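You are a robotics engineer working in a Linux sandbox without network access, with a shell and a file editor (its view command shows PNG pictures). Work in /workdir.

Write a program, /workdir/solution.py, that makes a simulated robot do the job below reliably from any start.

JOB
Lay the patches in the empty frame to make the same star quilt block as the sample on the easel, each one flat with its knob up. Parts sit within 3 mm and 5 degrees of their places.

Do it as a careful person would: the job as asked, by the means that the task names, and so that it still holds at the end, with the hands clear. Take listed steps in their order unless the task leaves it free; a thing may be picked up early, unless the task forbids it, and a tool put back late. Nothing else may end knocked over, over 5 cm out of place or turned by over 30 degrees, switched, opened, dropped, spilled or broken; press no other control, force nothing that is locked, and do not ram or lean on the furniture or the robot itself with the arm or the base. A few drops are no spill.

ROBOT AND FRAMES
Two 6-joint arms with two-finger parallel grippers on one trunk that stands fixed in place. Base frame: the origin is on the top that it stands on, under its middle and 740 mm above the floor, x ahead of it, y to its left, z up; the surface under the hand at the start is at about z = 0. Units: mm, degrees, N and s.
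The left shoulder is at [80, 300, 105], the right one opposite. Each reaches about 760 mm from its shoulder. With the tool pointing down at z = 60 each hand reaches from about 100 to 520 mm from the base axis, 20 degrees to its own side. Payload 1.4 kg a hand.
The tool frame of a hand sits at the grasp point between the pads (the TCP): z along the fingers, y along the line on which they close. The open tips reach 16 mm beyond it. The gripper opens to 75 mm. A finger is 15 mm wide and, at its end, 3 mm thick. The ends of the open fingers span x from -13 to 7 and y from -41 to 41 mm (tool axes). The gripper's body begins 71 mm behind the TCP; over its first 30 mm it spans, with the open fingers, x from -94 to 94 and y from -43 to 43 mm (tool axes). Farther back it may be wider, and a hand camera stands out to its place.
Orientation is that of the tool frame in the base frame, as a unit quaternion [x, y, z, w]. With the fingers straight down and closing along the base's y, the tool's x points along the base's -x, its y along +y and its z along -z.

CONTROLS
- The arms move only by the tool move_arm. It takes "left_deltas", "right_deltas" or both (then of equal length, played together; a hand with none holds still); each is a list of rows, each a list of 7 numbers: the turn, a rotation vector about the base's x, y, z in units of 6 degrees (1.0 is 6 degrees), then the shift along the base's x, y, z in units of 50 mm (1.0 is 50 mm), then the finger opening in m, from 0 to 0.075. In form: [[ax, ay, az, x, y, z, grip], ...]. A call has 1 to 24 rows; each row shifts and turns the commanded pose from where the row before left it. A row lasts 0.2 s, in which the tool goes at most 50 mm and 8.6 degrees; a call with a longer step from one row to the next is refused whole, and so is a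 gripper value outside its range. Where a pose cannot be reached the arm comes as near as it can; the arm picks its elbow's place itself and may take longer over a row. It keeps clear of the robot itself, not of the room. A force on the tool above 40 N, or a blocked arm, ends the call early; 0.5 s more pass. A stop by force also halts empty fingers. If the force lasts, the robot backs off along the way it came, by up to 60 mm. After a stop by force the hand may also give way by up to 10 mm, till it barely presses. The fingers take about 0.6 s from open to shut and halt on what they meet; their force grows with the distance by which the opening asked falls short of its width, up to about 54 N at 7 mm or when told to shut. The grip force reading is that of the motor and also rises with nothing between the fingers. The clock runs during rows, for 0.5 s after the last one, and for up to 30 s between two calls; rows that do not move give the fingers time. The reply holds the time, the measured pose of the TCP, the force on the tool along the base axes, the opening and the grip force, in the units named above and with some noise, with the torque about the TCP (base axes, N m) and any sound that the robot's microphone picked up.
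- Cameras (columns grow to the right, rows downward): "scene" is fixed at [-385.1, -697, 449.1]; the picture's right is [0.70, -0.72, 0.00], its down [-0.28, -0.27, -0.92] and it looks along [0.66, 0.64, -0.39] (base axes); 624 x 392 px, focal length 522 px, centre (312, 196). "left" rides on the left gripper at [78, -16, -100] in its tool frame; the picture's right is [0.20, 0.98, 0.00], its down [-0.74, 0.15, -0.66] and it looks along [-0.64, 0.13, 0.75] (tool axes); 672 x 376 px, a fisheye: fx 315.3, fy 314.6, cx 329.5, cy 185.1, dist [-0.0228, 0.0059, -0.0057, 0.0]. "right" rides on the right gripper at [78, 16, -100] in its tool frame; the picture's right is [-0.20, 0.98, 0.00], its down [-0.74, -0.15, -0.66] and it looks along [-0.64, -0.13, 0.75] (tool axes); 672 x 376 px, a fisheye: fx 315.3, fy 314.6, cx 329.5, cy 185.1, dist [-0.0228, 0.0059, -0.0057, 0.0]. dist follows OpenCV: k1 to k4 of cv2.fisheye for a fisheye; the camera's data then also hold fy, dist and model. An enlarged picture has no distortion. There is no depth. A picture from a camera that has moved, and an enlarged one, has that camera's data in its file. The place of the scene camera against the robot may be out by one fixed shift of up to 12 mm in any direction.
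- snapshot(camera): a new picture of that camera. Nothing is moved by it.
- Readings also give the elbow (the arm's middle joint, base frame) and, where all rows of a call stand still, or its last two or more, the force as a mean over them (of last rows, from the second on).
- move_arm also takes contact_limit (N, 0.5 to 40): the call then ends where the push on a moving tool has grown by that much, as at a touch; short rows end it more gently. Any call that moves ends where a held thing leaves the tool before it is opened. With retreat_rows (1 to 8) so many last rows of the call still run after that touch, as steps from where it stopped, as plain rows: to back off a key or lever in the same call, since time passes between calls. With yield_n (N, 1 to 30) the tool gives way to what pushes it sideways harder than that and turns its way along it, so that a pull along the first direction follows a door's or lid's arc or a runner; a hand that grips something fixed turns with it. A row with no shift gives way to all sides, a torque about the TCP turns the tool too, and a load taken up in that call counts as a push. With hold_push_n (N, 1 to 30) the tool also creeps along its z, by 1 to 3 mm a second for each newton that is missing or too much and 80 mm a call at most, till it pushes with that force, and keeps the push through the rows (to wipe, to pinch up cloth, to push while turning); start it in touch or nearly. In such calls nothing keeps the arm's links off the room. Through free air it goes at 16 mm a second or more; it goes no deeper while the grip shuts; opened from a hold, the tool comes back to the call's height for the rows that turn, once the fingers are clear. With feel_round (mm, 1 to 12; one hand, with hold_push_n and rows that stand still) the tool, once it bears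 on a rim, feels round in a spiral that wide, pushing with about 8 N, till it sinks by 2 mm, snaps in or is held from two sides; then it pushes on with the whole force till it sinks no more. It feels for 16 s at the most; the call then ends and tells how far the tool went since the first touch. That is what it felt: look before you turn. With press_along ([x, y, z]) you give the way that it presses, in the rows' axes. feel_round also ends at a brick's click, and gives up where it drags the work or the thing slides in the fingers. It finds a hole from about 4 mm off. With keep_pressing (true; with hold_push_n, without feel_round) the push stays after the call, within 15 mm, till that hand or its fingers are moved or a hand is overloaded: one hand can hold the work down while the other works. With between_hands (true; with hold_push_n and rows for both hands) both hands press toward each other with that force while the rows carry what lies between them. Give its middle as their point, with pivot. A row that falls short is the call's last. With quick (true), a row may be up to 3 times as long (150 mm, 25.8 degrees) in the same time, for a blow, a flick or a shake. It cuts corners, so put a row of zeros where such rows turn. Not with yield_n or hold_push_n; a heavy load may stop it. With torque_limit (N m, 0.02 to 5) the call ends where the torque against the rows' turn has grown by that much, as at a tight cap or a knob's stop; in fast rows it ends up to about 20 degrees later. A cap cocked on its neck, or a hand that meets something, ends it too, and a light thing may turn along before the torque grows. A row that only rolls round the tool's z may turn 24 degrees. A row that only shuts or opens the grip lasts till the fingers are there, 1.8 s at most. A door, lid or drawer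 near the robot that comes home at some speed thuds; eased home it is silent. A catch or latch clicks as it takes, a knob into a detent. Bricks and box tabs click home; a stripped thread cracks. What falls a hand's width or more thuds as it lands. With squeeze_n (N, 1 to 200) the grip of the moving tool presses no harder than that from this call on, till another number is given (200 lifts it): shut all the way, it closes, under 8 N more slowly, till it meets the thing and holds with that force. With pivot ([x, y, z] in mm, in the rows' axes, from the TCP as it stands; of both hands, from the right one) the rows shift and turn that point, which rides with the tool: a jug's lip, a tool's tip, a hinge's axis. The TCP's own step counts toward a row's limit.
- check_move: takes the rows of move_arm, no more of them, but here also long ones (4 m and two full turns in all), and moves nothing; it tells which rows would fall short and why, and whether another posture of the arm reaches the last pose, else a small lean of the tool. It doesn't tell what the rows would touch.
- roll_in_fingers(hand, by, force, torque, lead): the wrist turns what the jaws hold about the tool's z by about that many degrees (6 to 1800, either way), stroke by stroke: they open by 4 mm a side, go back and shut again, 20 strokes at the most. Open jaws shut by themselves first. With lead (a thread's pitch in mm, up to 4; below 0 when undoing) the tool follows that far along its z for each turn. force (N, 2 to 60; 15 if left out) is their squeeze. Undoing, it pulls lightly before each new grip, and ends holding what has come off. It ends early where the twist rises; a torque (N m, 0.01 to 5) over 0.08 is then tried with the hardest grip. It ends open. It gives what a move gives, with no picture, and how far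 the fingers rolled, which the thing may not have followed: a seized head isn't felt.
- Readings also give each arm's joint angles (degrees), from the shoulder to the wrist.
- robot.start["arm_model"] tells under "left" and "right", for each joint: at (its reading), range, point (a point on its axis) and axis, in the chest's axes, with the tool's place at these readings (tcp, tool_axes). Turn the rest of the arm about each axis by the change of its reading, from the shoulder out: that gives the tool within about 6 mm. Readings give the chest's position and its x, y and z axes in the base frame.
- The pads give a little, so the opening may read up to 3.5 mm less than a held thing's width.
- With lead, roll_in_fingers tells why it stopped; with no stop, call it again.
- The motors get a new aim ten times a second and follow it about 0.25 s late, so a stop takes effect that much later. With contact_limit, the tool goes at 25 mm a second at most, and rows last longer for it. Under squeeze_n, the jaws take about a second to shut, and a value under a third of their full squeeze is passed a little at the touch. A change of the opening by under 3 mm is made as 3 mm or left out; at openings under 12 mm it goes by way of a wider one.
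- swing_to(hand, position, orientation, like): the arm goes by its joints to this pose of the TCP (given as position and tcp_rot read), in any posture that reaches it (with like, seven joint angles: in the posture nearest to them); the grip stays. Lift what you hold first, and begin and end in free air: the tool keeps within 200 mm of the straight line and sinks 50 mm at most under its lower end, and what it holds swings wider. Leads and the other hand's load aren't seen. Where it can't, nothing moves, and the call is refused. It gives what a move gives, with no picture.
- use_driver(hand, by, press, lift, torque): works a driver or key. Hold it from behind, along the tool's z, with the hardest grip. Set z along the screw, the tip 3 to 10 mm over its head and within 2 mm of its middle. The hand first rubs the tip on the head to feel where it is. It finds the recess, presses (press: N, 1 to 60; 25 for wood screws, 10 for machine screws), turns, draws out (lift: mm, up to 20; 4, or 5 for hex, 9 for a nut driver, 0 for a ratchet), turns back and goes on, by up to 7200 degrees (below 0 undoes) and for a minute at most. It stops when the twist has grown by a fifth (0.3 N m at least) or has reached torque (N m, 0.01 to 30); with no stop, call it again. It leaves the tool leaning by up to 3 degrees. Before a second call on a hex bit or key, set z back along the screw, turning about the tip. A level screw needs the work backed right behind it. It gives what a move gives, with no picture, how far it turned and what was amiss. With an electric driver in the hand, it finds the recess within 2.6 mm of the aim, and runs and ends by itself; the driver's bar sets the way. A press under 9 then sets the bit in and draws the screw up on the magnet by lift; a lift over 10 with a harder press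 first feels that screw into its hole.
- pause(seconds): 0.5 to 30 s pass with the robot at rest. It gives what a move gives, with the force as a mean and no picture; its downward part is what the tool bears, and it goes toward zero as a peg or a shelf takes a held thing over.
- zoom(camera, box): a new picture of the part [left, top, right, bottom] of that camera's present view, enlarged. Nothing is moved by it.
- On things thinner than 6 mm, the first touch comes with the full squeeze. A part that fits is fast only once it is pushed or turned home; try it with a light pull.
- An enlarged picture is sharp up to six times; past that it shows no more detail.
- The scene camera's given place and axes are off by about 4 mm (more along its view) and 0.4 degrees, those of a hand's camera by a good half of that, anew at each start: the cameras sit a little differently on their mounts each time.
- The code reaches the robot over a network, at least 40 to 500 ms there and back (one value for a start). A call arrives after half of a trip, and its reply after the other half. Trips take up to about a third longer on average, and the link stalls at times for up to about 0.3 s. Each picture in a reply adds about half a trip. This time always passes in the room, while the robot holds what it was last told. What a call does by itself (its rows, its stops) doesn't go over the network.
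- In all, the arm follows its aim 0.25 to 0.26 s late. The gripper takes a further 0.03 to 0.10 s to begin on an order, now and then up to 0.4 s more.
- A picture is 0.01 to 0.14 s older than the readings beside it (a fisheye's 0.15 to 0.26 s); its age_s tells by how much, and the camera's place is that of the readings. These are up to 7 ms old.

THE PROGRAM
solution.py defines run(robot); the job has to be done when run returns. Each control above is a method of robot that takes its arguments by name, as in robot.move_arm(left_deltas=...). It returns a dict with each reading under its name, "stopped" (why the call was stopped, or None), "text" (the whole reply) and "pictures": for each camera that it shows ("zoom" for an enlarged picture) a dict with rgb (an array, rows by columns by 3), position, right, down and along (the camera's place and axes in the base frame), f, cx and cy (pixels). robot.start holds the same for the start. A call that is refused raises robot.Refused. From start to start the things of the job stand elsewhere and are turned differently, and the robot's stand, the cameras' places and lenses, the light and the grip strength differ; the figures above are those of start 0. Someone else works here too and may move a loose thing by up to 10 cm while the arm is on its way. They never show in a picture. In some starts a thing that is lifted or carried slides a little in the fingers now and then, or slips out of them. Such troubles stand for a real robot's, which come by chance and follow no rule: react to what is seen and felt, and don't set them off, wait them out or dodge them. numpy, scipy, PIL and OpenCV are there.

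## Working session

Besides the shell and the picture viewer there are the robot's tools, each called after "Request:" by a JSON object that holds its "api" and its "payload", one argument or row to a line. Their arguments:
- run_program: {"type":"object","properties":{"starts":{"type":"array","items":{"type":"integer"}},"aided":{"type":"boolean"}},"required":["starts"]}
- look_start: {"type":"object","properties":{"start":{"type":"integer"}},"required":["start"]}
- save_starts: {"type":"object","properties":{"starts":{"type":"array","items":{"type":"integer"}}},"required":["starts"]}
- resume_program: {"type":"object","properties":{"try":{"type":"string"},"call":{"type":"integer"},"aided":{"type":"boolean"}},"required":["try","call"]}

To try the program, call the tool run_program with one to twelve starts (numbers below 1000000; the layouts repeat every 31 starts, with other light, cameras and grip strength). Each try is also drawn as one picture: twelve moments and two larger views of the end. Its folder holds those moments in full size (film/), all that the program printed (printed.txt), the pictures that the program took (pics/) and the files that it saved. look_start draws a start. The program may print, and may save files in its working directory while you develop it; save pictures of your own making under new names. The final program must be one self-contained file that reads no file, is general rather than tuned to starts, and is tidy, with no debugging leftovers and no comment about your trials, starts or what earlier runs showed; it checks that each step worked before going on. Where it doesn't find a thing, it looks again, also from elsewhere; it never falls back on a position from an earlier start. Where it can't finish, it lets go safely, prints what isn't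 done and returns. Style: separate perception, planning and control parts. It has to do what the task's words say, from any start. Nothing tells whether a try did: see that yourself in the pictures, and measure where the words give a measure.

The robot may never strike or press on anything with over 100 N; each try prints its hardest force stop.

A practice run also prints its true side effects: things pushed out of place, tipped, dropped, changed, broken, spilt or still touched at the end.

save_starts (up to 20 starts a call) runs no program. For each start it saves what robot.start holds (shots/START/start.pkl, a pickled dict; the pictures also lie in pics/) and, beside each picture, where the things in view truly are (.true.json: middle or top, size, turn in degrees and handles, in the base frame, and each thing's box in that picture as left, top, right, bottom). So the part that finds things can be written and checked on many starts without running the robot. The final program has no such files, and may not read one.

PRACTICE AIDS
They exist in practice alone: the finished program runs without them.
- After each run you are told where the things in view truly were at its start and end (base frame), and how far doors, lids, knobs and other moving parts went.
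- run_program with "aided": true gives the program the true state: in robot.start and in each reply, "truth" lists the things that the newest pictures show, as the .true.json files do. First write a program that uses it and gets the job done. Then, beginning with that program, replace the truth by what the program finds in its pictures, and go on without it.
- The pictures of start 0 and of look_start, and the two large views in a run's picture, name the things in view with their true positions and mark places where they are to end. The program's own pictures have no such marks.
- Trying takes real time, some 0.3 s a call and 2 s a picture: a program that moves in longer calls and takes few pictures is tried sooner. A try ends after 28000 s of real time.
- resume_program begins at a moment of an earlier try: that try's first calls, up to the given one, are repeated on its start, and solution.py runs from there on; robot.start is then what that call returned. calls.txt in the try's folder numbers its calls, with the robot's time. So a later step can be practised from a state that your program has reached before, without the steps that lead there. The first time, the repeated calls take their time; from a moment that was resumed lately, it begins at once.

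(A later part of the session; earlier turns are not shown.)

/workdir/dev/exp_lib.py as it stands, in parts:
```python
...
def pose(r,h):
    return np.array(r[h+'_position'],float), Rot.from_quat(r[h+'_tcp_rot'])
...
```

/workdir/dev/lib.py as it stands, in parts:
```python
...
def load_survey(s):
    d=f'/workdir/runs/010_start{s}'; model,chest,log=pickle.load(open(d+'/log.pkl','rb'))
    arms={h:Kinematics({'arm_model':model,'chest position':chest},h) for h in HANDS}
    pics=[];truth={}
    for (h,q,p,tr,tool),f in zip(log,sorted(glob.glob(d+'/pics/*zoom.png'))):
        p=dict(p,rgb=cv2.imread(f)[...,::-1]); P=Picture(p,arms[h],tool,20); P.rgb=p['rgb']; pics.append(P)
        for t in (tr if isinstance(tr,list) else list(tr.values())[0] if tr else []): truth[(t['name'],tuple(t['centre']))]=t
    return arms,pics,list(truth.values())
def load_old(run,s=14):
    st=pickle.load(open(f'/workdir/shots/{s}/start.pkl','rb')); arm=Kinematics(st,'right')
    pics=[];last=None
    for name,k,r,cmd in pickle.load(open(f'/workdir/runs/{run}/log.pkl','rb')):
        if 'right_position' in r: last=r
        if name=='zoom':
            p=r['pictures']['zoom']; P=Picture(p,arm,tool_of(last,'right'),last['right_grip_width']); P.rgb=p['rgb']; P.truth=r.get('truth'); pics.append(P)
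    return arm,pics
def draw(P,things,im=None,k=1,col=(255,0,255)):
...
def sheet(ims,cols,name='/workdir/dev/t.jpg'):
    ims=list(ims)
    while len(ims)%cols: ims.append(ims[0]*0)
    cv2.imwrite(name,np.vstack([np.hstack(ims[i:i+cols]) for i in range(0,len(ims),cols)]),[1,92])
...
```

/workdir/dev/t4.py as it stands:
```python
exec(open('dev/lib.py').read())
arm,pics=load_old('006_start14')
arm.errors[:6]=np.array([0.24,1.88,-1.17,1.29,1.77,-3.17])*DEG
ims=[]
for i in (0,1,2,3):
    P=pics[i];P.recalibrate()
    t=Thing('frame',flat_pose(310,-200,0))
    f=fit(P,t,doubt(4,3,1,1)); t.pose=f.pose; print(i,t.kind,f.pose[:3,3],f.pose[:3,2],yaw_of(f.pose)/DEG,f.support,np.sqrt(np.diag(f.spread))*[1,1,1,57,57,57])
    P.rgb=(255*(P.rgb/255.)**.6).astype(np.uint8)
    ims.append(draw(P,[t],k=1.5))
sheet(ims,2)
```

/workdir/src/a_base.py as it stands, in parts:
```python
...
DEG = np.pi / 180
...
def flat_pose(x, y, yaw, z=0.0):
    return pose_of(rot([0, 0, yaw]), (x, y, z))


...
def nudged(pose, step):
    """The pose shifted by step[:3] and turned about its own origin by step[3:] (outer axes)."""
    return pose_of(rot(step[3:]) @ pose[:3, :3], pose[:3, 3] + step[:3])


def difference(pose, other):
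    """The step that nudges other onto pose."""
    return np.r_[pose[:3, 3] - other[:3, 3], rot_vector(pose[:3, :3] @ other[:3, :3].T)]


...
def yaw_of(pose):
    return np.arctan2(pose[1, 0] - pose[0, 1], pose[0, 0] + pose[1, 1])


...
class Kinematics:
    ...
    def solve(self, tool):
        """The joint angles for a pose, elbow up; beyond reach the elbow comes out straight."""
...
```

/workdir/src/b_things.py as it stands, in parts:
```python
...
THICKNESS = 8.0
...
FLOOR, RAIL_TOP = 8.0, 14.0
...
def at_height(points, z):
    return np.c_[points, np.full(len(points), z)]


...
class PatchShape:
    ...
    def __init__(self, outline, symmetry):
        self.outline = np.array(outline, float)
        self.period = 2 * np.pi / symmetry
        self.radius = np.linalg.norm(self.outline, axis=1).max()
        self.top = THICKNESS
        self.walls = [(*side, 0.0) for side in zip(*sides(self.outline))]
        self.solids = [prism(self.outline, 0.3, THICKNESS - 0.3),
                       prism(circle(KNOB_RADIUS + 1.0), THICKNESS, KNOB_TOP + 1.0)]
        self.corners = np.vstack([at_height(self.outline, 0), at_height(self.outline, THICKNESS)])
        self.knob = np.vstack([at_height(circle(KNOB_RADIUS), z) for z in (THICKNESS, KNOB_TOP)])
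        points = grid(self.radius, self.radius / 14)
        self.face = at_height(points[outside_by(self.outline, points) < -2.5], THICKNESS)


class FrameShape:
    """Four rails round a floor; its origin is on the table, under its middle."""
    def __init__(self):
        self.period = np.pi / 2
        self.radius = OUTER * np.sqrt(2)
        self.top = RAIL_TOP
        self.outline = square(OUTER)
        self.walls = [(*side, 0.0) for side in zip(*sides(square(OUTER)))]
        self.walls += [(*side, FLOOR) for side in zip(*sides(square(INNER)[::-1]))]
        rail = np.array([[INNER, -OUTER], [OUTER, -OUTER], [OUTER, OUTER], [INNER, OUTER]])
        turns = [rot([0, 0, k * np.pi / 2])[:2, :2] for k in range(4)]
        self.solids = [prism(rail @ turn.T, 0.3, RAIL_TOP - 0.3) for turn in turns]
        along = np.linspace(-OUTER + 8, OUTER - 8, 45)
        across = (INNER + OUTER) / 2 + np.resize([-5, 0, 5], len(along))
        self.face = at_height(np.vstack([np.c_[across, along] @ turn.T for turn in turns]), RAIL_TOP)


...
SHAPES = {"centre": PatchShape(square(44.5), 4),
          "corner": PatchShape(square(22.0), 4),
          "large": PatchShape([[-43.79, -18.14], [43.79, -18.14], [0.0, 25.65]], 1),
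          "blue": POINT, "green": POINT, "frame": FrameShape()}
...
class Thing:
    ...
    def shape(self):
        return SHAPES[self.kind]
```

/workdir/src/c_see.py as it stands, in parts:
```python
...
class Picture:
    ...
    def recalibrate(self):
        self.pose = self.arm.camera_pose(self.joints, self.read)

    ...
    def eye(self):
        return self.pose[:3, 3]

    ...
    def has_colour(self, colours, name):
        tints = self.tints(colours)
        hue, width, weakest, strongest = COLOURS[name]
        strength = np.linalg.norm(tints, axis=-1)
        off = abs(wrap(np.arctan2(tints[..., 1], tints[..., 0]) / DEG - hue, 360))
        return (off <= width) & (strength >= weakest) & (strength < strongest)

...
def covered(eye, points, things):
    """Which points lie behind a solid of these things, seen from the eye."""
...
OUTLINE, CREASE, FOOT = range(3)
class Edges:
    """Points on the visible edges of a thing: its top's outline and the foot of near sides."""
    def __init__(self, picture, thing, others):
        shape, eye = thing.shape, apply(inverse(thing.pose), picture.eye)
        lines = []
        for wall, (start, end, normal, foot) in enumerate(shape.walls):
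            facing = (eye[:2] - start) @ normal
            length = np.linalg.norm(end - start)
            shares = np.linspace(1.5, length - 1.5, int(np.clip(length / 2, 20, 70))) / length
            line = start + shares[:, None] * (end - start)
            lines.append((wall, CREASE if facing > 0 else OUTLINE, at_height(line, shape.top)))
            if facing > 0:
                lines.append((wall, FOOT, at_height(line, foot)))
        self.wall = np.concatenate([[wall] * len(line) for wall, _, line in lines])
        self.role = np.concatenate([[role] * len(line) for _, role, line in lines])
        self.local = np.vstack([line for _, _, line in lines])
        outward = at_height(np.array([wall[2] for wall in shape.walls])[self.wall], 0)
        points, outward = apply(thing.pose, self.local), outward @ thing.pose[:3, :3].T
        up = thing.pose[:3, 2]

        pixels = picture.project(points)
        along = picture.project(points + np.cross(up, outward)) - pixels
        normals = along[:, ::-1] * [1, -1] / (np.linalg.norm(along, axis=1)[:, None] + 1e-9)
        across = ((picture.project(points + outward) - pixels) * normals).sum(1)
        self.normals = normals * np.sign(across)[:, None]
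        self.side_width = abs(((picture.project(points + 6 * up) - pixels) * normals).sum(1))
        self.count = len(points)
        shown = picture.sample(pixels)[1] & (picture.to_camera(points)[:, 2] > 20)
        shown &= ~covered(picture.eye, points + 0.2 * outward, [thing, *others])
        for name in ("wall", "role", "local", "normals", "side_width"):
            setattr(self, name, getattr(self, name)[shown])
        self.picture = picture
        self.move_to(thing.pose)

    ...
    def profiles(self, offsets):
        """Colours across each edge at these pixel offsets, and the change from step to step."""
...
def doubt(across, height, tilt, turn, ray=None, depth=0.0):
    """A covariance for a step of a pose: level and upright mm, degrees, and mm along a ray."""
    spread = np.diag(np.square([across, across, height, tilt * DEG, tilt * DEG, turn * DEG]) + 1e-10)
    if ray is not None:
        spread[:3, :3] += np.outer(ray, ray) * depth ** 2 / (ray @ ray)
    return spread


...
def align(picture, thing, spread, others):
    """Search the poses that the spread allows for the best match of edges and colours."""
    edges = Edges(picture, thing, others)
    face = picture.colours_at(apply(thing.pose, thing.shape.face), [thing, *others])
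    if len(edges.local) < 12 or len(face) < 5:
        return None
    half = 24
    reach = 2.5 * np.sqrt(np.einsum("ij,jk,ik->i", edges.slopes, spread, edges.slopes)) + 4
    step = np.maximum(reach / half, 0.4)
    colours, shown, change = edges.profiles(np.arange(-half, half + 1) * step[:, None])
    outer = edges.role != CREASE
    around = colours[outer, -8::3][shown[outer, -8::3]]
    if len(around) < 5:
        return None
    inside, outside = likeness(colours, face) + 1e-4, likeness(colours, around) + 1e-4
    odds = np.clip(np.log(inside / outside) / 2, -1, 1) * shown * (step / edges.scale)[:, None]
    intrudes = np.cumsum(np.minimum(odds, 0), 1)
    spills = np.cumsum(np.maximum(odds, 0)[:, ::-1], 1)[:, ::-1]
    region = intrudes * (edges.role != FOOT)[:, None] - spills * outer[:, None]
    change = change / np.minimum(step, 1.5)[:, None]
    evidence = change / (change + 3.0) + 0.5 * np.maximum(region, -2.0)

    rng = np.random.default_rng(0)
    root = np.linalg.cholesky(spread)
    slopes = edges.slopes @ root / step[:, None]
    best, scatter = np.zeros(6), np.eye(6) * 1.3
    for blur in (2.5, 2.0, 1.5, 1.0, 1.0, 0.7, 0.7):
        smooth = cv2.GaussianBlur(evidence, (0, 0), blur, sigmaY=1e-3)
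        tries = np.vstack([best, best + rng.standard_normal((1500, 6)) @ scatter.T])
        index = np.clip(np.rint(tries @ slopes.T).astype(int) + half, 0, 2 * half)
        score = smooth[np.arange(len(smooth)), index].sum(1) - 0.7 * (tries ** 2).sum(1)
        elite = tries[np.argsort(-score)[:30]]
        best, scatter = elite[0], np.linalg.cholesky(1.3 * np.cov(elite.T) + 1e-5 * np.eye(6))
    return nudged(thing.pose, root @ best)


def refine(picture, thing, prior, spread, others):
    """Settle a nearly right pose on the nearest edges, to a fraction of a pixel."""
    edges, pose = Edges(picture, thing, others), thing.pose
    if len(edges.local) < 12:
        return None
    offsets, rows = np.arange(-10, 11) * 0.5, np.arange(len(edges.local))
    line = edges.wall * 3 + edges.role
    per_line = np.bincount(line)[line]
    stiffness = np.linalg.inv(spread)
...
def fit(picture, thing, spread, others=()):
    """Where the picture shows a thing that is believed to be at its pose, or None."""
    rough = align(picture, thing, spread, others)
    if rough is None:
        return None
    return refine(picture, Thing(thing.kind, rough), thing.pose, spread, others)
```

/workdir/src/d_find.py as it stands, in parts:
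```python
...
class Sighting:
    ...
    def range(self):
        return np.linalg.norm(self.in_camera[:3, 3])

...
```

```bash
cd /workdir && cat > dev/t5.py <<'E'
exec(open('dev/lib.py').read())
E0=np.array([0.24,1.88,-1.17,1.29,1.77,-3.17])*DEG
arm,p1=load_old('005_start14'); arm.errors[:6]=E0
arm2,p2=load_old('009_start14'); arm2.errors[:6]=E0
arm3,p3=load_old('006_start14'); arm3.errors[:6]=E0
arms,p4,_=load_survey(14); arms['right'].errors[:6]=E0
pics=[p1[0]]+p1[40:]+p2[:7]+p3[:5]+[p4[i] for i in (11,12,15,18,19,20,21)]
for P in pics:P.recalibrate()
for INNER in (90.5,91.5,92.5,93.5):
    SHAPES['frame']=FrameShape()
    fs=[fit(P,Thing('frame',flat_pose(310,-200,0)),doubt(4,3,1,1)) for P in pics]
    print(INNER,np.array([f.support for f in fs]),np.mean([f.support for f in fs]))
    print(np.array([f.pose[2,3] for f in fs]).round(1))
E
python3 dev/t5.py
```

```text
90.5 [0.99 0.94 0.83 0.99 0.91 1.   0.95 0.99 0.92 0.99 0.98 0.98 0.96 0.99 0.96 0.97 0.98 0.99 0.99 0.92 0.94 0.99 0.84 0.92 0.99 0.99 0.59 0.51 0.86 0.97 0.96 0.81 0.88 0.95 0.96 0.99] 0.927345889011025
[-1.5  0.8 -0.7 -1.3 -1.6 -0.7  0.2 -1.4  0.7 -4.4 -2.7 -1.5 -1.6 -2.  -3.4  1.   3.7 -2.  -3.  -0.8  0.7 -1.9  0.  -4.3 -4.8 -5.5 -4.2 -2.9 -0.7 -3.1 -4.1 -2.6 -4.  -4.5 -1.4  0.1]
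91.5 [0.94 0.81 0.9  0.85 0.96 0.84 0.89 0.86 0.96 0.92 0.91 0.97 0.95 0.85 0.95 0.83 0.93 0.78 0.79 0.86 0.85 0.81 0.83 0.7  0.98 0.99 1.   0.94 0.96 0.96 0.93 0.78 0.91 0.9  0.92 0.84] 0.8898968459565528
[-2.8 -0.3 -1.2 -2.6 -2.  -1.6 -0.8 -2.7 -0.5 -5.9 -3.5 -2.2 -2.3 -2.9 -4.5  0.   2.8 -3.8 -4.3 -1.8 -0.5 -2.9 -1.9 -6.2 -1.6 -2.6 -1.1  0.1 -1.5 -4.3  0.8 -1.  -4.9 -5.6 -2.5 -0.6]
92.5 [0.62 0.57 0.84 0.63 0.87 0.54 0.71 0.52 0.64 0.63 0.68 0.56 0.74 0.57 0.77 0.64 0.78 0.66 0.6  0.55 0.57 0.49 0.61 0.69 0.82 0.96 0.71 0.85 0.95 0.64 0.55 0.73 0.51 0.52 0.61 0.71] 0.6677822925010743
[-3.3 -1.3 -2.1 -2.  -2.9 -2.8 -0.7 -3.  -1.2 -5.7 -4.2 -2.9 -2.3 -3.6 -4.8 -0.8  1.7 -3.6 -7.8 -2.8 -0.7 -4.3 -2.6 -6.2  1.8  0.4  3.6  2.6  2.7 -5.6  5.5 -1.7 -8.5 -7.9 -1.8 -1.7]
93.5 [0.65 0.56 0.54 0.66 0.55 0.54 0.51 0.67 0.69 0.67 0.49 0.56 0.53 0.63 0.46 0.57 0.68 0.54 0.48 0.75 0.72 0.6  0.54 0.51 0.64 0.71 0.5  0.97 0.99 0.54 0.47 0.67 0.36 0.69 0.63 0.64] 0.6087177785491676
[ -4.3  -2.6  -3.5  -3.8  -5.2  -3.5  -3.5  -3.9  -1.8  -4.9  -6.9  -6.6  -7.8  -3.5  -8.2  -1.4   0.6  -5.  -12.   -4.2  -2.   -8.3  -4.3 -10.5   4.4   4.4   0.2  -0.6   0.8  -8.3   4.1  -3.3 -12.7
  -7.1  -3.6  -2.1]
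```

```bash
cd /workdir && cat > dev/t6.py <<'E'
exec(open('dev/t5.py').read().split('for INNER')[0])
from scipy.linalg import block_diag
INNER=91.0; SHAPES['frame']=FrameShape()
poses=[fit(P,Thing('frame',flat_pose(310,-200,0)),doubt(4,3,1,1)).pose for P in pics]
names=['in_out_h','in_out_z','in_cre_h','in_cre_z','in_foot_h','in_foot_z','out_out_h','out_out_z','out_cre_h','out_cre_z','out_foot_h','out_foot_z','px_in','px_out','f%','cx','cy']
A=[];B=[];Y=[];W=[];K=[]
for P,T in zip(pics,poses):
    e=Edges(P,Thing('frame',T),[]); n=len(e.local)
    offs=np.arange(-30,31)*.33; ch=e.profiles(np.tile(offs,(n,1)))[2]
    lim=np.minimum(np.maximum(1.0*e.scale,2),np.where(e.role==OUTLINE,99,np.maximum(e.side_width*.45,.7)))
    c=ch*(abs(offs)<=lim[:,None]); i=np.clip(c.argmax(1),1,59); r=np.arange(n); a,b,c_=ch[r,i-1],ch[r,i],ch[r,i+1]
    ok=(b>=a)&(b>=c_)&(b>.7)&(a>0)&(c_>0)&((e.role==OUTLINE)|(e.side_width>4))
    y=offs[i]+.33*np.clip(.5*(a-c_)/(a-2*b+c_-1e-9),-1,1)
    outw=at_height(np.array([w[2] for w in SHAPES['frame'].walls])[e.wall],0)@T[:3,:3].T
    h=(e.slopes[:,:3]*outw).sum(1); z=e.slopes[:,:3]@T[:3,2]
    G=np.zeros((n,len(names))); k=np.where(e.wall>=4,0,6)+2*e.role
    G[r,k]=h;G[r,k+1]=z; G[r,np.where(e.wall>=4,12,13)]=e.role!=CREASE
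    G[:,14]=((e.pixels-P.centre)*e.normals).sum(1)/100; G[:,15:17]=e.normals
    A.append(e.slopes[ok]);B.append(G[ok]);Y.append(y[ok]);K.append(k[ok])
A=block_diag(*A);B=np.vstack(B);Y=np.concatenate(Y);K=np.concatenate(K)
for free in ([0,1,2,3,4,5,8,9,10,11],[0,1,2,3,4,5,8,9,10,11,12,13],[0,1,2,3,4,5,8,9,10,11,12,13,14,15,16]):
    J=np.c_[B[:,free],A]; w=np.ones(len(Y)); reg=np.diag(np.r_[np.full(len(free),.01),np.tile([.02,.02,.02,300,300,300],len(pics))])
    for it in range(15):
        H=(J.T*w)@J+reg; x=np.linalg.solve(H,(J.T*w)@Y); res=Y-J@x; w=1/(1+(res/.4)**2)
    sd=np.sqrt(np.diag(np.linalg.inv(H)))
    print({names[f]:f'{v:.2f}±{s:.2f}' for f,v,s in zip(free,x,sd)},[(k,int((K==k).sum()),round(float(np.median(abs(res[K==k]))),2)) for k in range(0,12,2)])
E
python3 dev/t6.py
```

```text
{'in_out_h': '0.37±0.18', 'in_out_z': '-3.83±2.01', 'in_cre_h': '-0.15±0.05', 'in_cre_z': '-0.43±0.09', 'in_foot_h': '0.44±0.05', 'in_foot_z': '0.65±0.09', 'out_cre_h': '0.73±1.57', 'out_cre_z': '-0.11±9.89', 'out_foot_h': '0.14±1.72', 'out_foot_z': '-0.02±9.89'} [(0, 477, 0.23), (2, 3228, 0.18), (4, 2727, 0.18), (6, 6003, 0.17), (8, 10, 0.13), (10, 8, 0.21)]
{'in_out_h': '0.55±0.18', 'in_out_z': '-3.94±1.97', 'in_cre_h': '-0.13±0.05', 'in_cre_z': '-0.39±0.13', 'in_foot_h': '0.49±0.05', 'in_foot_z': '0.41±0.14', 'out_cre_h': '0.63±1.57', 'out_cre_z': '-0.09±9.89', 'out_foot_h': '0.22±1.71', 'out_foot_z': '-0.03±9.89', 'px_in': '-0.32±0.09', 'px_out': '0.02±0.11'} [(0, 477, 0.23), (2, 3228, 0.18), (4, 2727, 0.17), (6, 6003, 0.17), (8, 10, 0.12), (10, 8, 0.2)]
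{'in_out_h': '0.32±0.21', 'in_out_z': '-1.15±2.34', 'in_cre_h': '-0.12±0.05', 'in_cre_z': '-0.26±0.14', 'in_foot_h': '0.48±0.05', 'in_foot_z': '0.48±0.14', 'out_cre_h': '0.24±1.58', 'out_cre_z': '-0.04±9.89', 'out_foot_h': '-0.29±1.73', 'out_foot_z': '0.04±9.89', 'px_in': '-0.37±0.09', 'px_out': '0.15±0.12', 'f%': '-0.38±0.26', 'cx': '0.25±0.13', 'cy': '0.02±0.54'} [(0, 477, 0.22), (2, 3228, 0.18), (4, 2727, 0.16), (6, 6003, 0.17), (8, 10, 0.13), (10, 8, 0.21)]
```

```bash
cd /workdir && python3 - <<'E'
s=open('src/b_things.py').read()
s=s.replace("        self.top = THICKNESS\n","        self.top, self.rounding = THICKNESS, 0.5\n")
s=s.replace("        self.top = RAIL_TOP\n","        self.top, self.rounding = RAIL_TOP, 0.9\n")
open('src/b_things.py','w').write(s)
s=open('src/c_see.py').read()
old=s[s.index("            facing = (eye[:2] - start) @ normal"):s.index("        self.wall = np.concatenate")]
s=s.replace(old,'''            length = np.linalg.norm(end - start)
            shares = np.linspace(1.5, length - 1.5, int(np.clip(length / 2, 20, 70))) / length
            line = start + shares[:, None] * (end - start)
            # The edges are rounded: each is seen where the line of sight grazes it.
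            sight = np.array([(eye[:2] - start) @ normal, eye[2] - shape.top])
            grazed = np.array([sight[1], -sight[0]]) / np.linalg.norm(sight)
            seen = [(OUTLINE, shape.top - shape.rounding, grazed)] if sight[0] <= 0 else [
                (CREASE, shape.top - shape.rounding, [0.7, 0.7]), (FOOT, foot + shape.rounding, grazed)]
            for role, z, (out, up) in seen:
                lines.append((wall, role, at_height(line + shape.rounding * (out - 1) * normal,
                                                    z + shape.rounding * up)))
''')
s=s.replace("shown &= ~covered(picture.eye, points + 0.2 * outward, [thing, *others])","shown &= ~covered(picture.eye, points + 0.8 * outward, [thing])\n        shown &= ~covered(picture.eye, points, others)")
s=s.replace("for blur in (2.5, 2.0, 1.5, 1.0, 1.0, 0.7, 0.7):","for blur in (5.0, 4.0, 3.0, 2.0, 1.5, 1.0, 0.7):")
s=s.replace("0.5 * np.maximum(region, -2.0)","0.5 * np.maximum(region, -4.0)")
s=s.replace("[:30]]","[:50]]").replace("1.3 * np.cov","1.5 * np.cov")
old=s[s.index("    rough = align(picture, thing, spread, others)"):]
s=s.replace(old,'''    rough = thing
    for share in (1.0, 0.1):
        rough = Thing(thing.kind, align(picture, rough, share * spread, others))
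        if rough.pose is None:
            return None
    return refine(picture, rough, thing.pose, spread, others)
''')
open('src/c_see.py','w').write(s)
E
cat > dev/t5b.py <<'E'
exec(open('dev/t5.py').read().split('for INNER')[0])
for r in (0.5,0.9,1.3):
    SHAPES['frame'].rounding=r; t=time.time()
    fs=[fit(P,Thing('frame',flat_pose(310,-200,0)),doubt(4,3,1,1)) for P in pics]
    print(r,time.time()-t,np.array([f.support for f in fs]),np.mean([f.support for f in fs]))
    print(np.array([f.pose[2,3] for f in fs]).round(1))
E
python3 dev/t5b.py; sed -i 's/INNER=91.0/INNER=90.5/' dev/t6.py; python3 dev/t6.py
```

```text
0.5 5.4774510860443115 [1.   0.96 0.98 1.   0.95 1.   0.96 1.   0.97 0.99 0.99 0.98 0.96 1.   0.99 0.99 0.99 1.   1.   0.97 0.99 1.   0.95 1.   0.99 1.   1.   0.94 0.87 0.96 0.96 0.95 0.98 0.97 0.95 0.99] 0.9764125483485295
[-1.5  0.9 -0.5 -1.3 -1.4 -0.5  0.3 -1.3  0.8 -4.5 -2.7 -1.5 -1.5 -2.  -3.4  0.9  3.7 -2.  -3.  -0.3  1.2 -1.9 -0.5 -4.7 -3.1 -1.7 -5.4 -3.9  0.8 -3.3 -4.3 -1.9 -4.  -4.1 -1.3  0.2]
0.9 5.488583087921143 [0.99 0.99 0.99 0.97 0.96 0.99 0.99 0.97 0.97 1.   0.99 0.97 0.96 0.98 0.98 0.99 0.96 1.   1.   1.   0.99 1.   1.   1.   0.96 0.79 1.   0.9  0.99 1.   0.98 0.96 0.96 0.97 0.97 1.  ] 0.97504978779179
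[-1.5  0.9 -0.5 -1.3 -1.3 -0.5  0.4 -1.3  0.8 -4.4 -2.7 -1.5 -1.4 -2.  -3.4  1.   3.7 -1.9 -3.  -0.3  1.3 -1.8 -0.5 -4.3 -1.1  1.5 -4.4 -3.2 -1.8 -3.6 -4.4 -1.7 -3.9 -4.1 -1.2  0.1]
1.3 5.318597793579102 [1.   0.91 0.99 0.96 0.98 0.99 0.98 0.97 0.98 0.99 0.98 0.95 0.96 0.99 0.98 0.93 0.97 0.89 0.96 0.95 0.99 0.96 0.94 0.93 0.95 0.91 1.   0.91 0.99 0.99 0.97 0.96 0.97 0.97 0.98 1.  ] 0.9642765255458831
[-1.5  0.9 -0.5 -1.3 -1.3 -0.5  0.5 -1.4  0.8 -4.3 -2.7 -1.5 -1.2 -2.  -3.4  1.   3.8 -2.  -3.  -0.5  1.2 -1.8 -0.6 -4.2  0.5  0.6 -2.7 -2.1 -0.9 -3.6 -4.6 -1.5 -3.8 -4.1 -1.2 -0.1]
{'in_out_h': '0.63±0.15', 'in_out_z': '-8.00±1.93', 'in_cre_h': '-0.26±0.05', 'in_cre_z': '-0.59±0.09', 'in_foot_h': '0.15±0.05', 'in_foot_z': '-0.23±0.09', 'out_cre_h': '1.45±1.59', 'out_cre_z': '0.08±9.74', 'out_foot_h': '1.34±1.58', 'out_foot_z': '-0.19±9.90'} [(0, 605, 0.17), (2, 3244, 0.19), (4, 2765, 0.17), (6, 6012, 0.18), (8, 26, 0.15), (10, 6, 0.09)]
{'in_out_h': '0.76±0.15', 'in_out_z': '-7.67±1.89', 'in_cre_h': '-0.24±0.05', 'in_cre_z': '-0.63±0.13', 'in_foot_h': '0.21±0.05', 'in_foot_z': '-0.58±0.14', 'out_cre_h': '1.47±1.58', 'out_cre_z': '0.32±9.73', 'out_foot_h': '1.36±1.58', 'out_foot_z': '-0.20±9.90', 'px_in': '-0.36±0.09', 'px_out': '-0.07±0.11'} [(0, 605, 0.16), (2, 3244, 0.18), (4, 2765, 0.17), (6, 6012, 0.18), (8, 26, 0.13), (10, 6, 0.11)]
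{'in_out_h': '0.59±0.17', 'in_out_z': '-5.47±2.25', 'in_cre_h': '-0.23±0.05', 'in_cre_z': '-0.52±0.14', 'in_foot_h': '0.21±0.05', 'in_foot_z': '-0.51±0.14', 'out_cre_h': '1.09±1.60', 'out_cre_z': '0.40±9.74', 'out_foot_h': '0.96±1.59', 'out_foot_z': '-0.14±9.90', 'px_in': '-0.39±0.09', 'px_out': '0.04±0.12', 'f%': '-0.27±0.26', 'cx': '0.23±0.12', 'cy': '0.13±0.54'} [(0, 605, 0.16), (2, 3244, 0.19), (4, 2765, 0.16), (6, 6012, 0.18), (8, 26, 0.12), (10, 6, 0.12)]
```

```bash
cd /workdir && python3 dev/t4.py && python3 - <<'E'
import cv2,numpy as np
im=cv2.imread('/workdir/dev/t.jpg')
c=[im[640:900,1400:1800],im[1560:1820,230:630],im[1010:1270,1616:2016],im[1700:1960,1616:2016]]
c=[cv2.resize(a,None,fx=2.4,fy=2.4,interpolation=cv2.INTER_CUBIC) for a in c]
cv2.imwrite('/workdir/dev/t.jpg',np.vstack([np.hstack(c[:2]),np.hstack(c[2:])]))
E
```

```text
0 frame [ 306.93 -198.8    -1.15] [ 0. -0.  1.] -0.14014576504388762 0.9568345323741008 [0.71 0.18 1.59 0.23 0.54 0.14]
1 frame [ 306.13 -198.55    1.51] [ 0.02 -0.    1.  ] -0.14277126893181724 0.7887323943661971 [0.51 0.14 1.23 0.16 0.38 0.1 ]
2 frame [ 307.2  -199.21   -4.39] [-0.01 -0.01  1.  ] 0.0009436694623517468 1.0 [0.24 0.16 0.63 0.25 0.31 0.1 ]
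3 frame [ 313.45 -206.35   -3.16] [0.01 0.   1.  ] 0.06568656521618953 0.8962264150943396 [0.23 0.18 0.75 0.43 0.3  0.08]
```

View /workdir/dev/t.jpg

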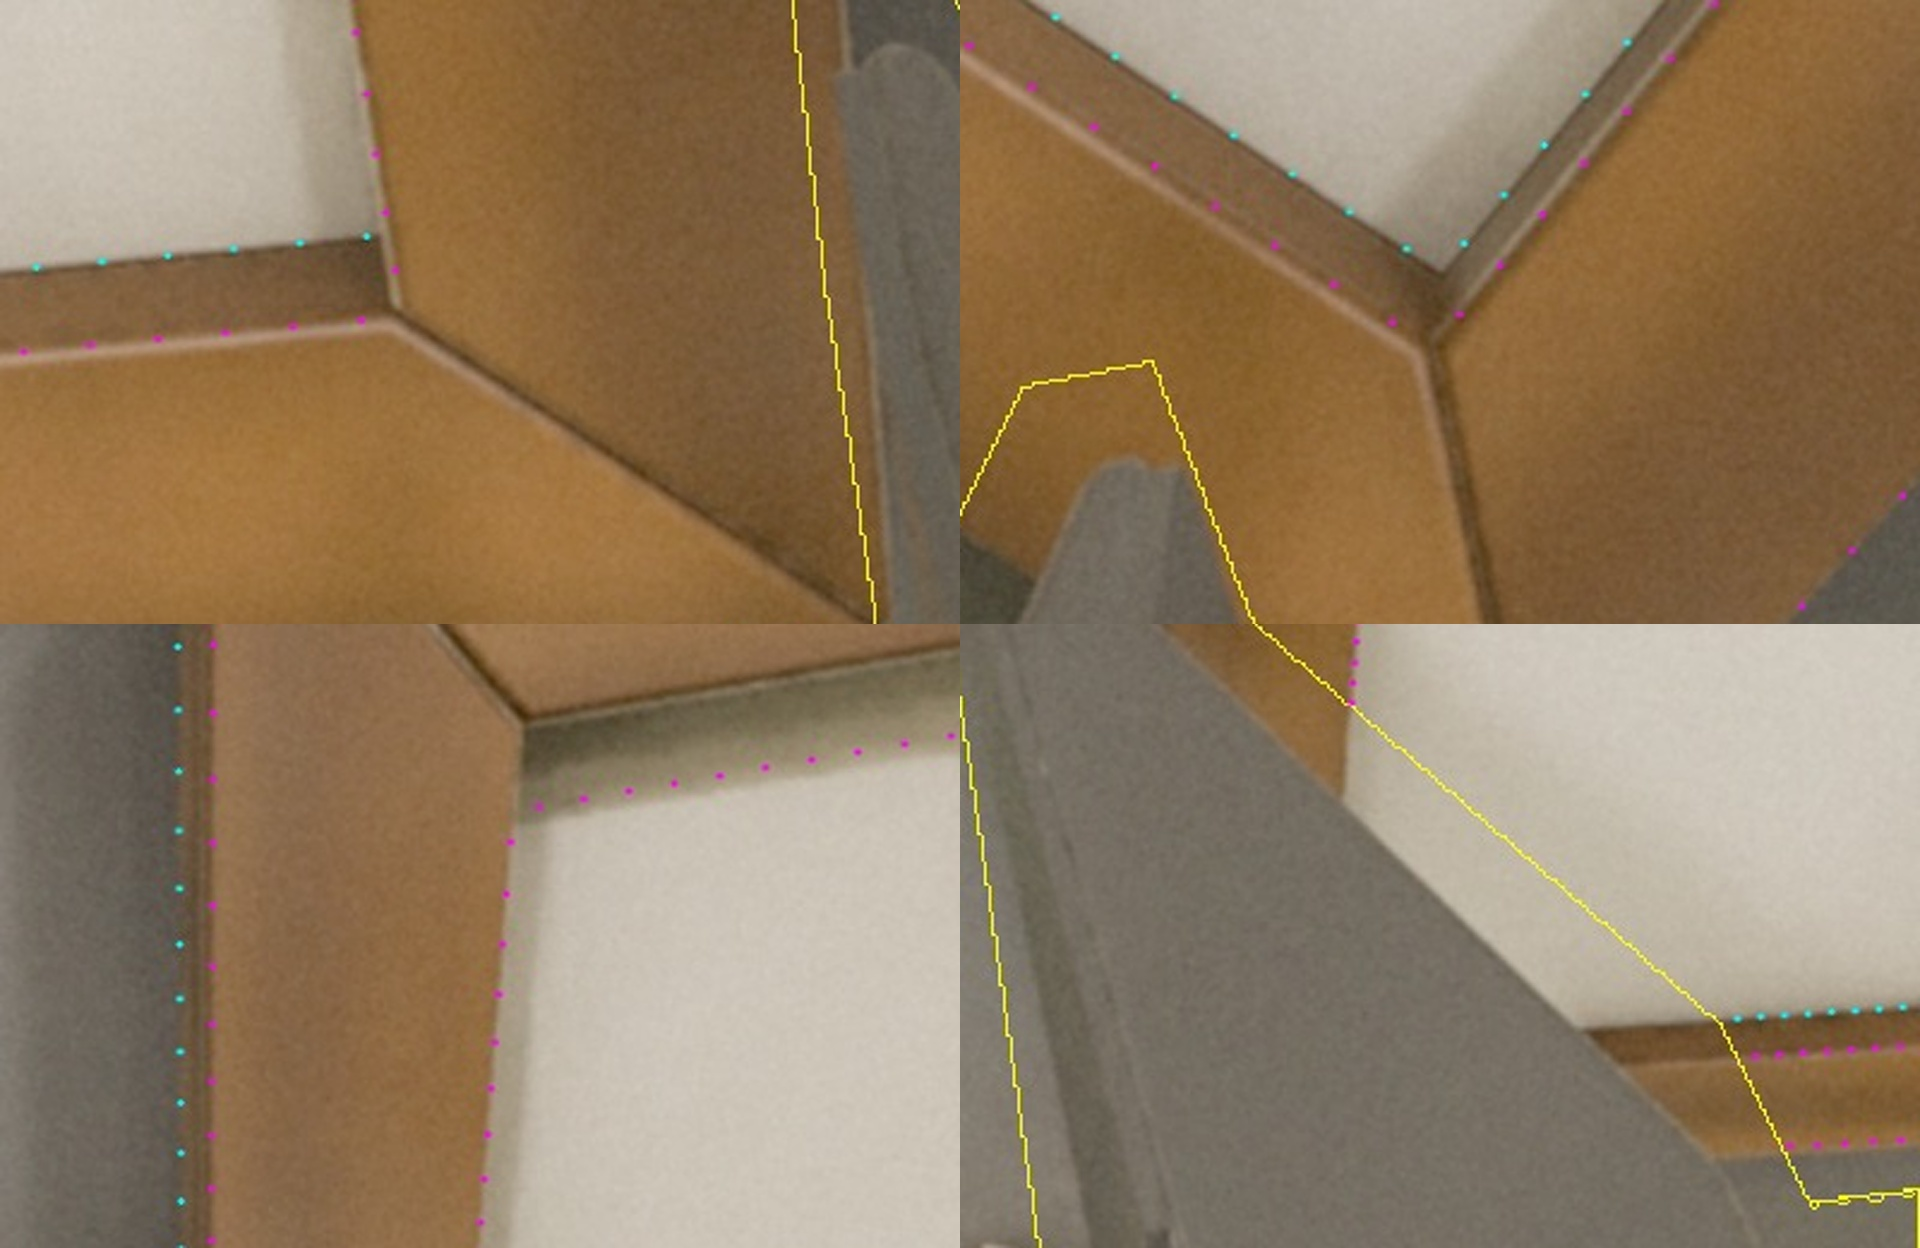

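```bash
cd /workdir && sed -i 's/RAIL_TOP, 0.9/RAIL_TOP, 0.6/' src/b_things.py && cat > dev/t7.py <<'E'
exec(open('dev/lib.py').read())
arm,pics=load_old('006_start14')
arm.errors[:6]=np.array([0.24,1.88,-1.17,1.29,1.77,-3.17])*DEG
P=pics[3];P.recalibrate();ims=[]
P.rgb=(255*(P.rgb/255.)**.6).astype(np.uint8)
for x,y,sp in [(310,-200,doubt(4,3,1,1)),(316,-204,doubt(4,3,1,1)),(306,-204,doubt(4,3,1,1)),(310,-204,doubt(6,6,2,1))]:
    t=Thing('frame',flat_pose(x,y,0))
    f=fit(P,t,sp); t.pose=f.pose; print(f.pose[:3,3],f.pose[:3,2]*57,yaw_of(f.pose)/DEG,f.support,np.sqrt(np.diag(f.spread))*[1,1,1,57,57,57])
    ims.append(draw(P,[t],k=1.3))
sheet(ims,2)
E
python3 dev/t7.py
```

```text
[ 313.71 -206.28   -3.77] [ 0.14  0.27 57.  ] -0.030355169968227826 0.9150943396226415 [0.24 0.18 0.77 0.43 0.32 0.08]
[ 313.73 -206.3    -3.85] [ 0.12  0.32 57.  ] -0.0362905757305665 0.8962264150943396 [0.23 0.18 0.76 0.42 0.31 0.08]
[ 310.09 -206.6    -1.98] [-0.79  0.1  56.99] -0.25400668064197623 1.0 [0.21 0.17 0.79 0.42 0.33 0.09]
[ 310.21 -206.6    -2.56] [-1.03  0.35 56.99] -0.28733425180184713 1.0 [0.22 0.17 0.85 0.46 0.35 0.09]
```

```bash
cd /workdir && python3 - <<'E'
s=open('src/c_see.py').read()
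old=s[s.index("    rng = np.random.default_rng(0)"):s.index("def refine(")]
s=s.replace(old,'''    # Many random poses slide toward the nearest evidence, which is sharpened as they go.
    rng, rows = np.random.default_rng(0), np.arange(len(evidence))
    root = np.linalg.cholesky(spread)
    slopes = edges.slopes @ root / step[:, None]
    appeal = np.exp(5 * (evidence - evidence.max(1, keepdims=True))) + 1e-6
    tries = np.zeros((1, 6))

    def columns():
        return np.clip(np.rint(tries @ slopes.T).astype(int) + half, 0, 2 * half)

    for blur, fresh in ((7.0, 40), (4.0, 80), (2.5, 160), (1.5, 0), (1.0, 0)):
        tries = np.vstack([tries, 1.2 * rng.standard_normal((fresh, 6))])
        kernel = np.exp(-0.5 * ((index[:, None] - index) / blur) ** 2)
        wanted = (appeal * index) @ kernel / (appeal @ kernel)
        gain = np.linalg.solve(slopes.T @ slopes + 2 * blur ** 2 * np.eye(6), slopes.T)
        for _ in range(4):
            tries = wanted[rows, columns()] @ gain.T
    smooth = cv2.GaussianBlur(evidence, (0, 0), 0.7, sigmaY=1e-3)
    score = smooth[rows, columns()].sum(1) - 0.7 * (tries ** 2).sum(1)
    return nudged(thing.pose, root @ tries[score.argmax()])


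''')
s=s.replace("    half = 24\n","    half = 30\n    index = np.arange(-half, half + 1)\n").replace("edges.profiles(np.arange(-half, half + 1) * step[:, None])","edges.profiles(index * step[:, None])")
s=s.replace("-8::3]","-10::3]")
open('src/c_see.py','w').write(s)
E
python3 dev/t7.py
cat > dev/t8.py <<'E'
exec(open('dev/t5.py').read().split('for INNER')[0])
rng=np.random.default_rng(1); t=time.time(); bad=0;n=0
for i,P in enumerate(pics):
    f0=fit(P,Thing('frame',flat_pose(310,-200,0)),doubt(4,4,1,1)); f0=fit(P,Thing('frame',f0.pose),doubt(3,3,1,1))
    out=[]
    for k in range(6):
        sp=doubt(3,3,.7,.7); d=np.linalg.cholesky(sp)@rng.standard_normal(6)
        f=fit(P,Thing('frame',nudged(f0.pose,d)),sp); e=difference(f.pose,f0.pose); out.append(np.sqrt(e@f0.information@e)); n+=1; bad+=out[-1]>3
    if max(out)>3: print(i,round(f0.support,2),np.array(out))
print(bad,n,(time.time()-t)/n/1.33)
E
python3 dev/t8.py
```

```text
[ 313.7  -206.29   -3.83] [ 0.11  0.32 57.  ] -0.03008641690749465 0.9047619047619048 [0.23 0.17 0.74 0.41 0.31 0.08]
[ 313.73 -206.3    -3.87] [ 0.11  0.33 57.  ] -0.03831152030394061 0.9142857142857143 [0.23 0.17 0.75 0.41 0.31 0.08]
[ 310.09 -206.6    -1.97] [-0.79  0.1  56.99] -0.254388340139002 1.0 [0.21 0.17 0.79 0.42 0.33 0.09]
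[ 310.22 -206.6    -2.61] [-1.05  0.38 56.99] -0.28861982627067706 0.9905660377358491 [0.22 0.17 0.85 0.46 0.35 0.09]
16 0.99 [0.38 0.44 0.38 0.56 9.76 0.54]
19 0.97 [0.82 0.41 0.4  0.44 4.22 0.31]
22 0.94 [6.72 1.3  6.06 6.16 0.2  0.29]
25 0.89 [ 0.47 10.42  0.62  0.86  0.31  0.48]
26 0.99 [1.26 1.34 0.47 1.24 0.72 6.3 ]
27 0.91 [39.34  0.78  2.16  0.53 39.57  0.9 ]
28 0.99 [ 8.02  7.77 89.1   0.72 88.75  2.36]
13 216 0.10551933922232509
```

```bash
cd /workdir && python3 - <<'E'
s=open('src/c_see.py').read()
s=s.replace('''    if len(edges.local) < 12 or len(face) < 5:''','''    if thing.kind == "frame":
        face = face[picture.has_colour(face, "frame")]
    if len(edges.local) < 12 or len(face) < 5:''')
s=s.replace("for share in (1.0, 0.1):","for share in (1.0, 0.5, 0.1):")
open('src/c_see.py','w').write(s)
E
python3 dev/t7.py; python3 dev/t8.py
cat > dev/t9.py <<'E'
exec(open('dev/t5.py').read().split('for INNER')[0])
ims=[]
for i in (16,22,25,28):
    P=pics[i];f0=fit(P,Thing('frame',flat_pose(310,-200,0)),doubt(4,4,1,1)); P.rgb=(255*(P.rgb/255.)**.6).astype(np.uint8)
    ims.append(draw(P,[Thing('frame',f0.pose)],k=1.45))
sheet(ims,2)
E
python3 dev/t9.py
```

```text
[ 310.11 -206.6    -2.03] [-0.82  0.11 56.99] -0.25877411084362073 0.9905660377358491 [0.21 0.17 0.79 0.42 0.33 0.09]
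[ 310.13 -206.6    -2.13] [-0.85  0.15 56.99] -0.2699642152999959 1.0 [0.21 0.17 0.78 0.41 0.33 0.09]
[ 310.09 -206.6    -1.98] [-0.79  0.1  56.99] -0.25311357329511885 1.0 [0.21 0.17 0.79 0.42 0.33 0.09]
[ 310.22 -206.6    -2.62] [-1.05  0.38 56.99] -0.28719233777732156 0.9905660377358491 [0.22 0.17 0.85 0.45 0.35 0.09]
15 0.99 [3.2  5.59 5.68 4.27 0.82 0.18]
16 0.99 [4.51 0.43 0.4  0.54 0.35 2.52]
19 0.97 [0.86 0.31 0.37 0.4  4.14 0.32]
22 0.95 [0.53 1.23 0.29 7.08 0.21 0.3 ]
26 1.0 [1.2  1.07 0.66 1.3  0.66 6.15]
8 216 0.16162756906183806
```

View /workdir/dev/t.jpg

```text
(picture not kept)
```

```bash
cd /workdir && cat > dev/lay.py <<'E'
import json,glob,numpy as np,collections
def layout(s):
    T={}
    for f in glob.glob(f'/workdir/shots/{s}/pics/*.true.json'):
        for t in json.load(open(f))['things']: T[(t['name'],tuple(t['centre']))]=t
    return list(T.values())
if __name__=='__main__':
    names=collections.Counter()
    for s in range(31):
        T=layout(s); names.update(t['name'] for t in T)
        P=[t for t in T if 'patch' in t['name']]; F=[t for t in T if 'empty' in t['name']]; O=[t for t in T if t not in P and t not in F]
        print(s,len(P),[(t['centre'][:2],t['yaw']) for t in F],[(t['name'][:9],[int(v) for v in t['centre']],[int(v) for v in t['size']],int(t['yaw'])) for t in O if 'spool' not in t['name'] and 'reel' not in t['name'] and 'fabric' not in t['name']],
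          'near',sorted((int(min(np.hypot(*(np.array(t['centre'])-p['centre'])[:2]) for p in P)),t['name'][:6]) for t in O)[:3] if P else '')
    print(names)
E
python3 dev/lay.py
```

```text
0 16 [] [] near []
1 16 [] [] near []
2 16 [] [] near []
3 16 [] [] near []
4 16 [] [] near []
5 16 [] [] near []
6 16 [] [] near []
7 16 [] [] near []
8 16 [] [] near []
9 16 [] [] near []
10 16 [] [] near []
11 16 [] [] near []
12 16 [] [] near []
13 16 [] [] near []
14 13 [([310.0, -200.0], -90.0)] [] near [(109, 'ribbon'), (165, 'thread')]
15 15 [] [] near [(90, 'thread')]
16 16 [] [] near []
17 16 [] [] near []
18 16 [] [] near []
19 16 [] [] near []
20 16 [] [] near []
21 16 [] [] near []
22 16 [] [] near []
23 16 [] [] near []
24 16 [] [] near []
25 16 [] [] near []
26 16 [] [] near []
27 16 [] [] near []
28 16 [] [] near []
29 16 [] [] near []
30 16 [] [] near []
Counter({'large triangle patch': 123, 'green point patch': 119, 'blue point patch': 117, 'corner patch': 102, 'centre patch': 31, 'thread spool': 2, 'ribbon reel': 1, 'empty frame': 1})
```

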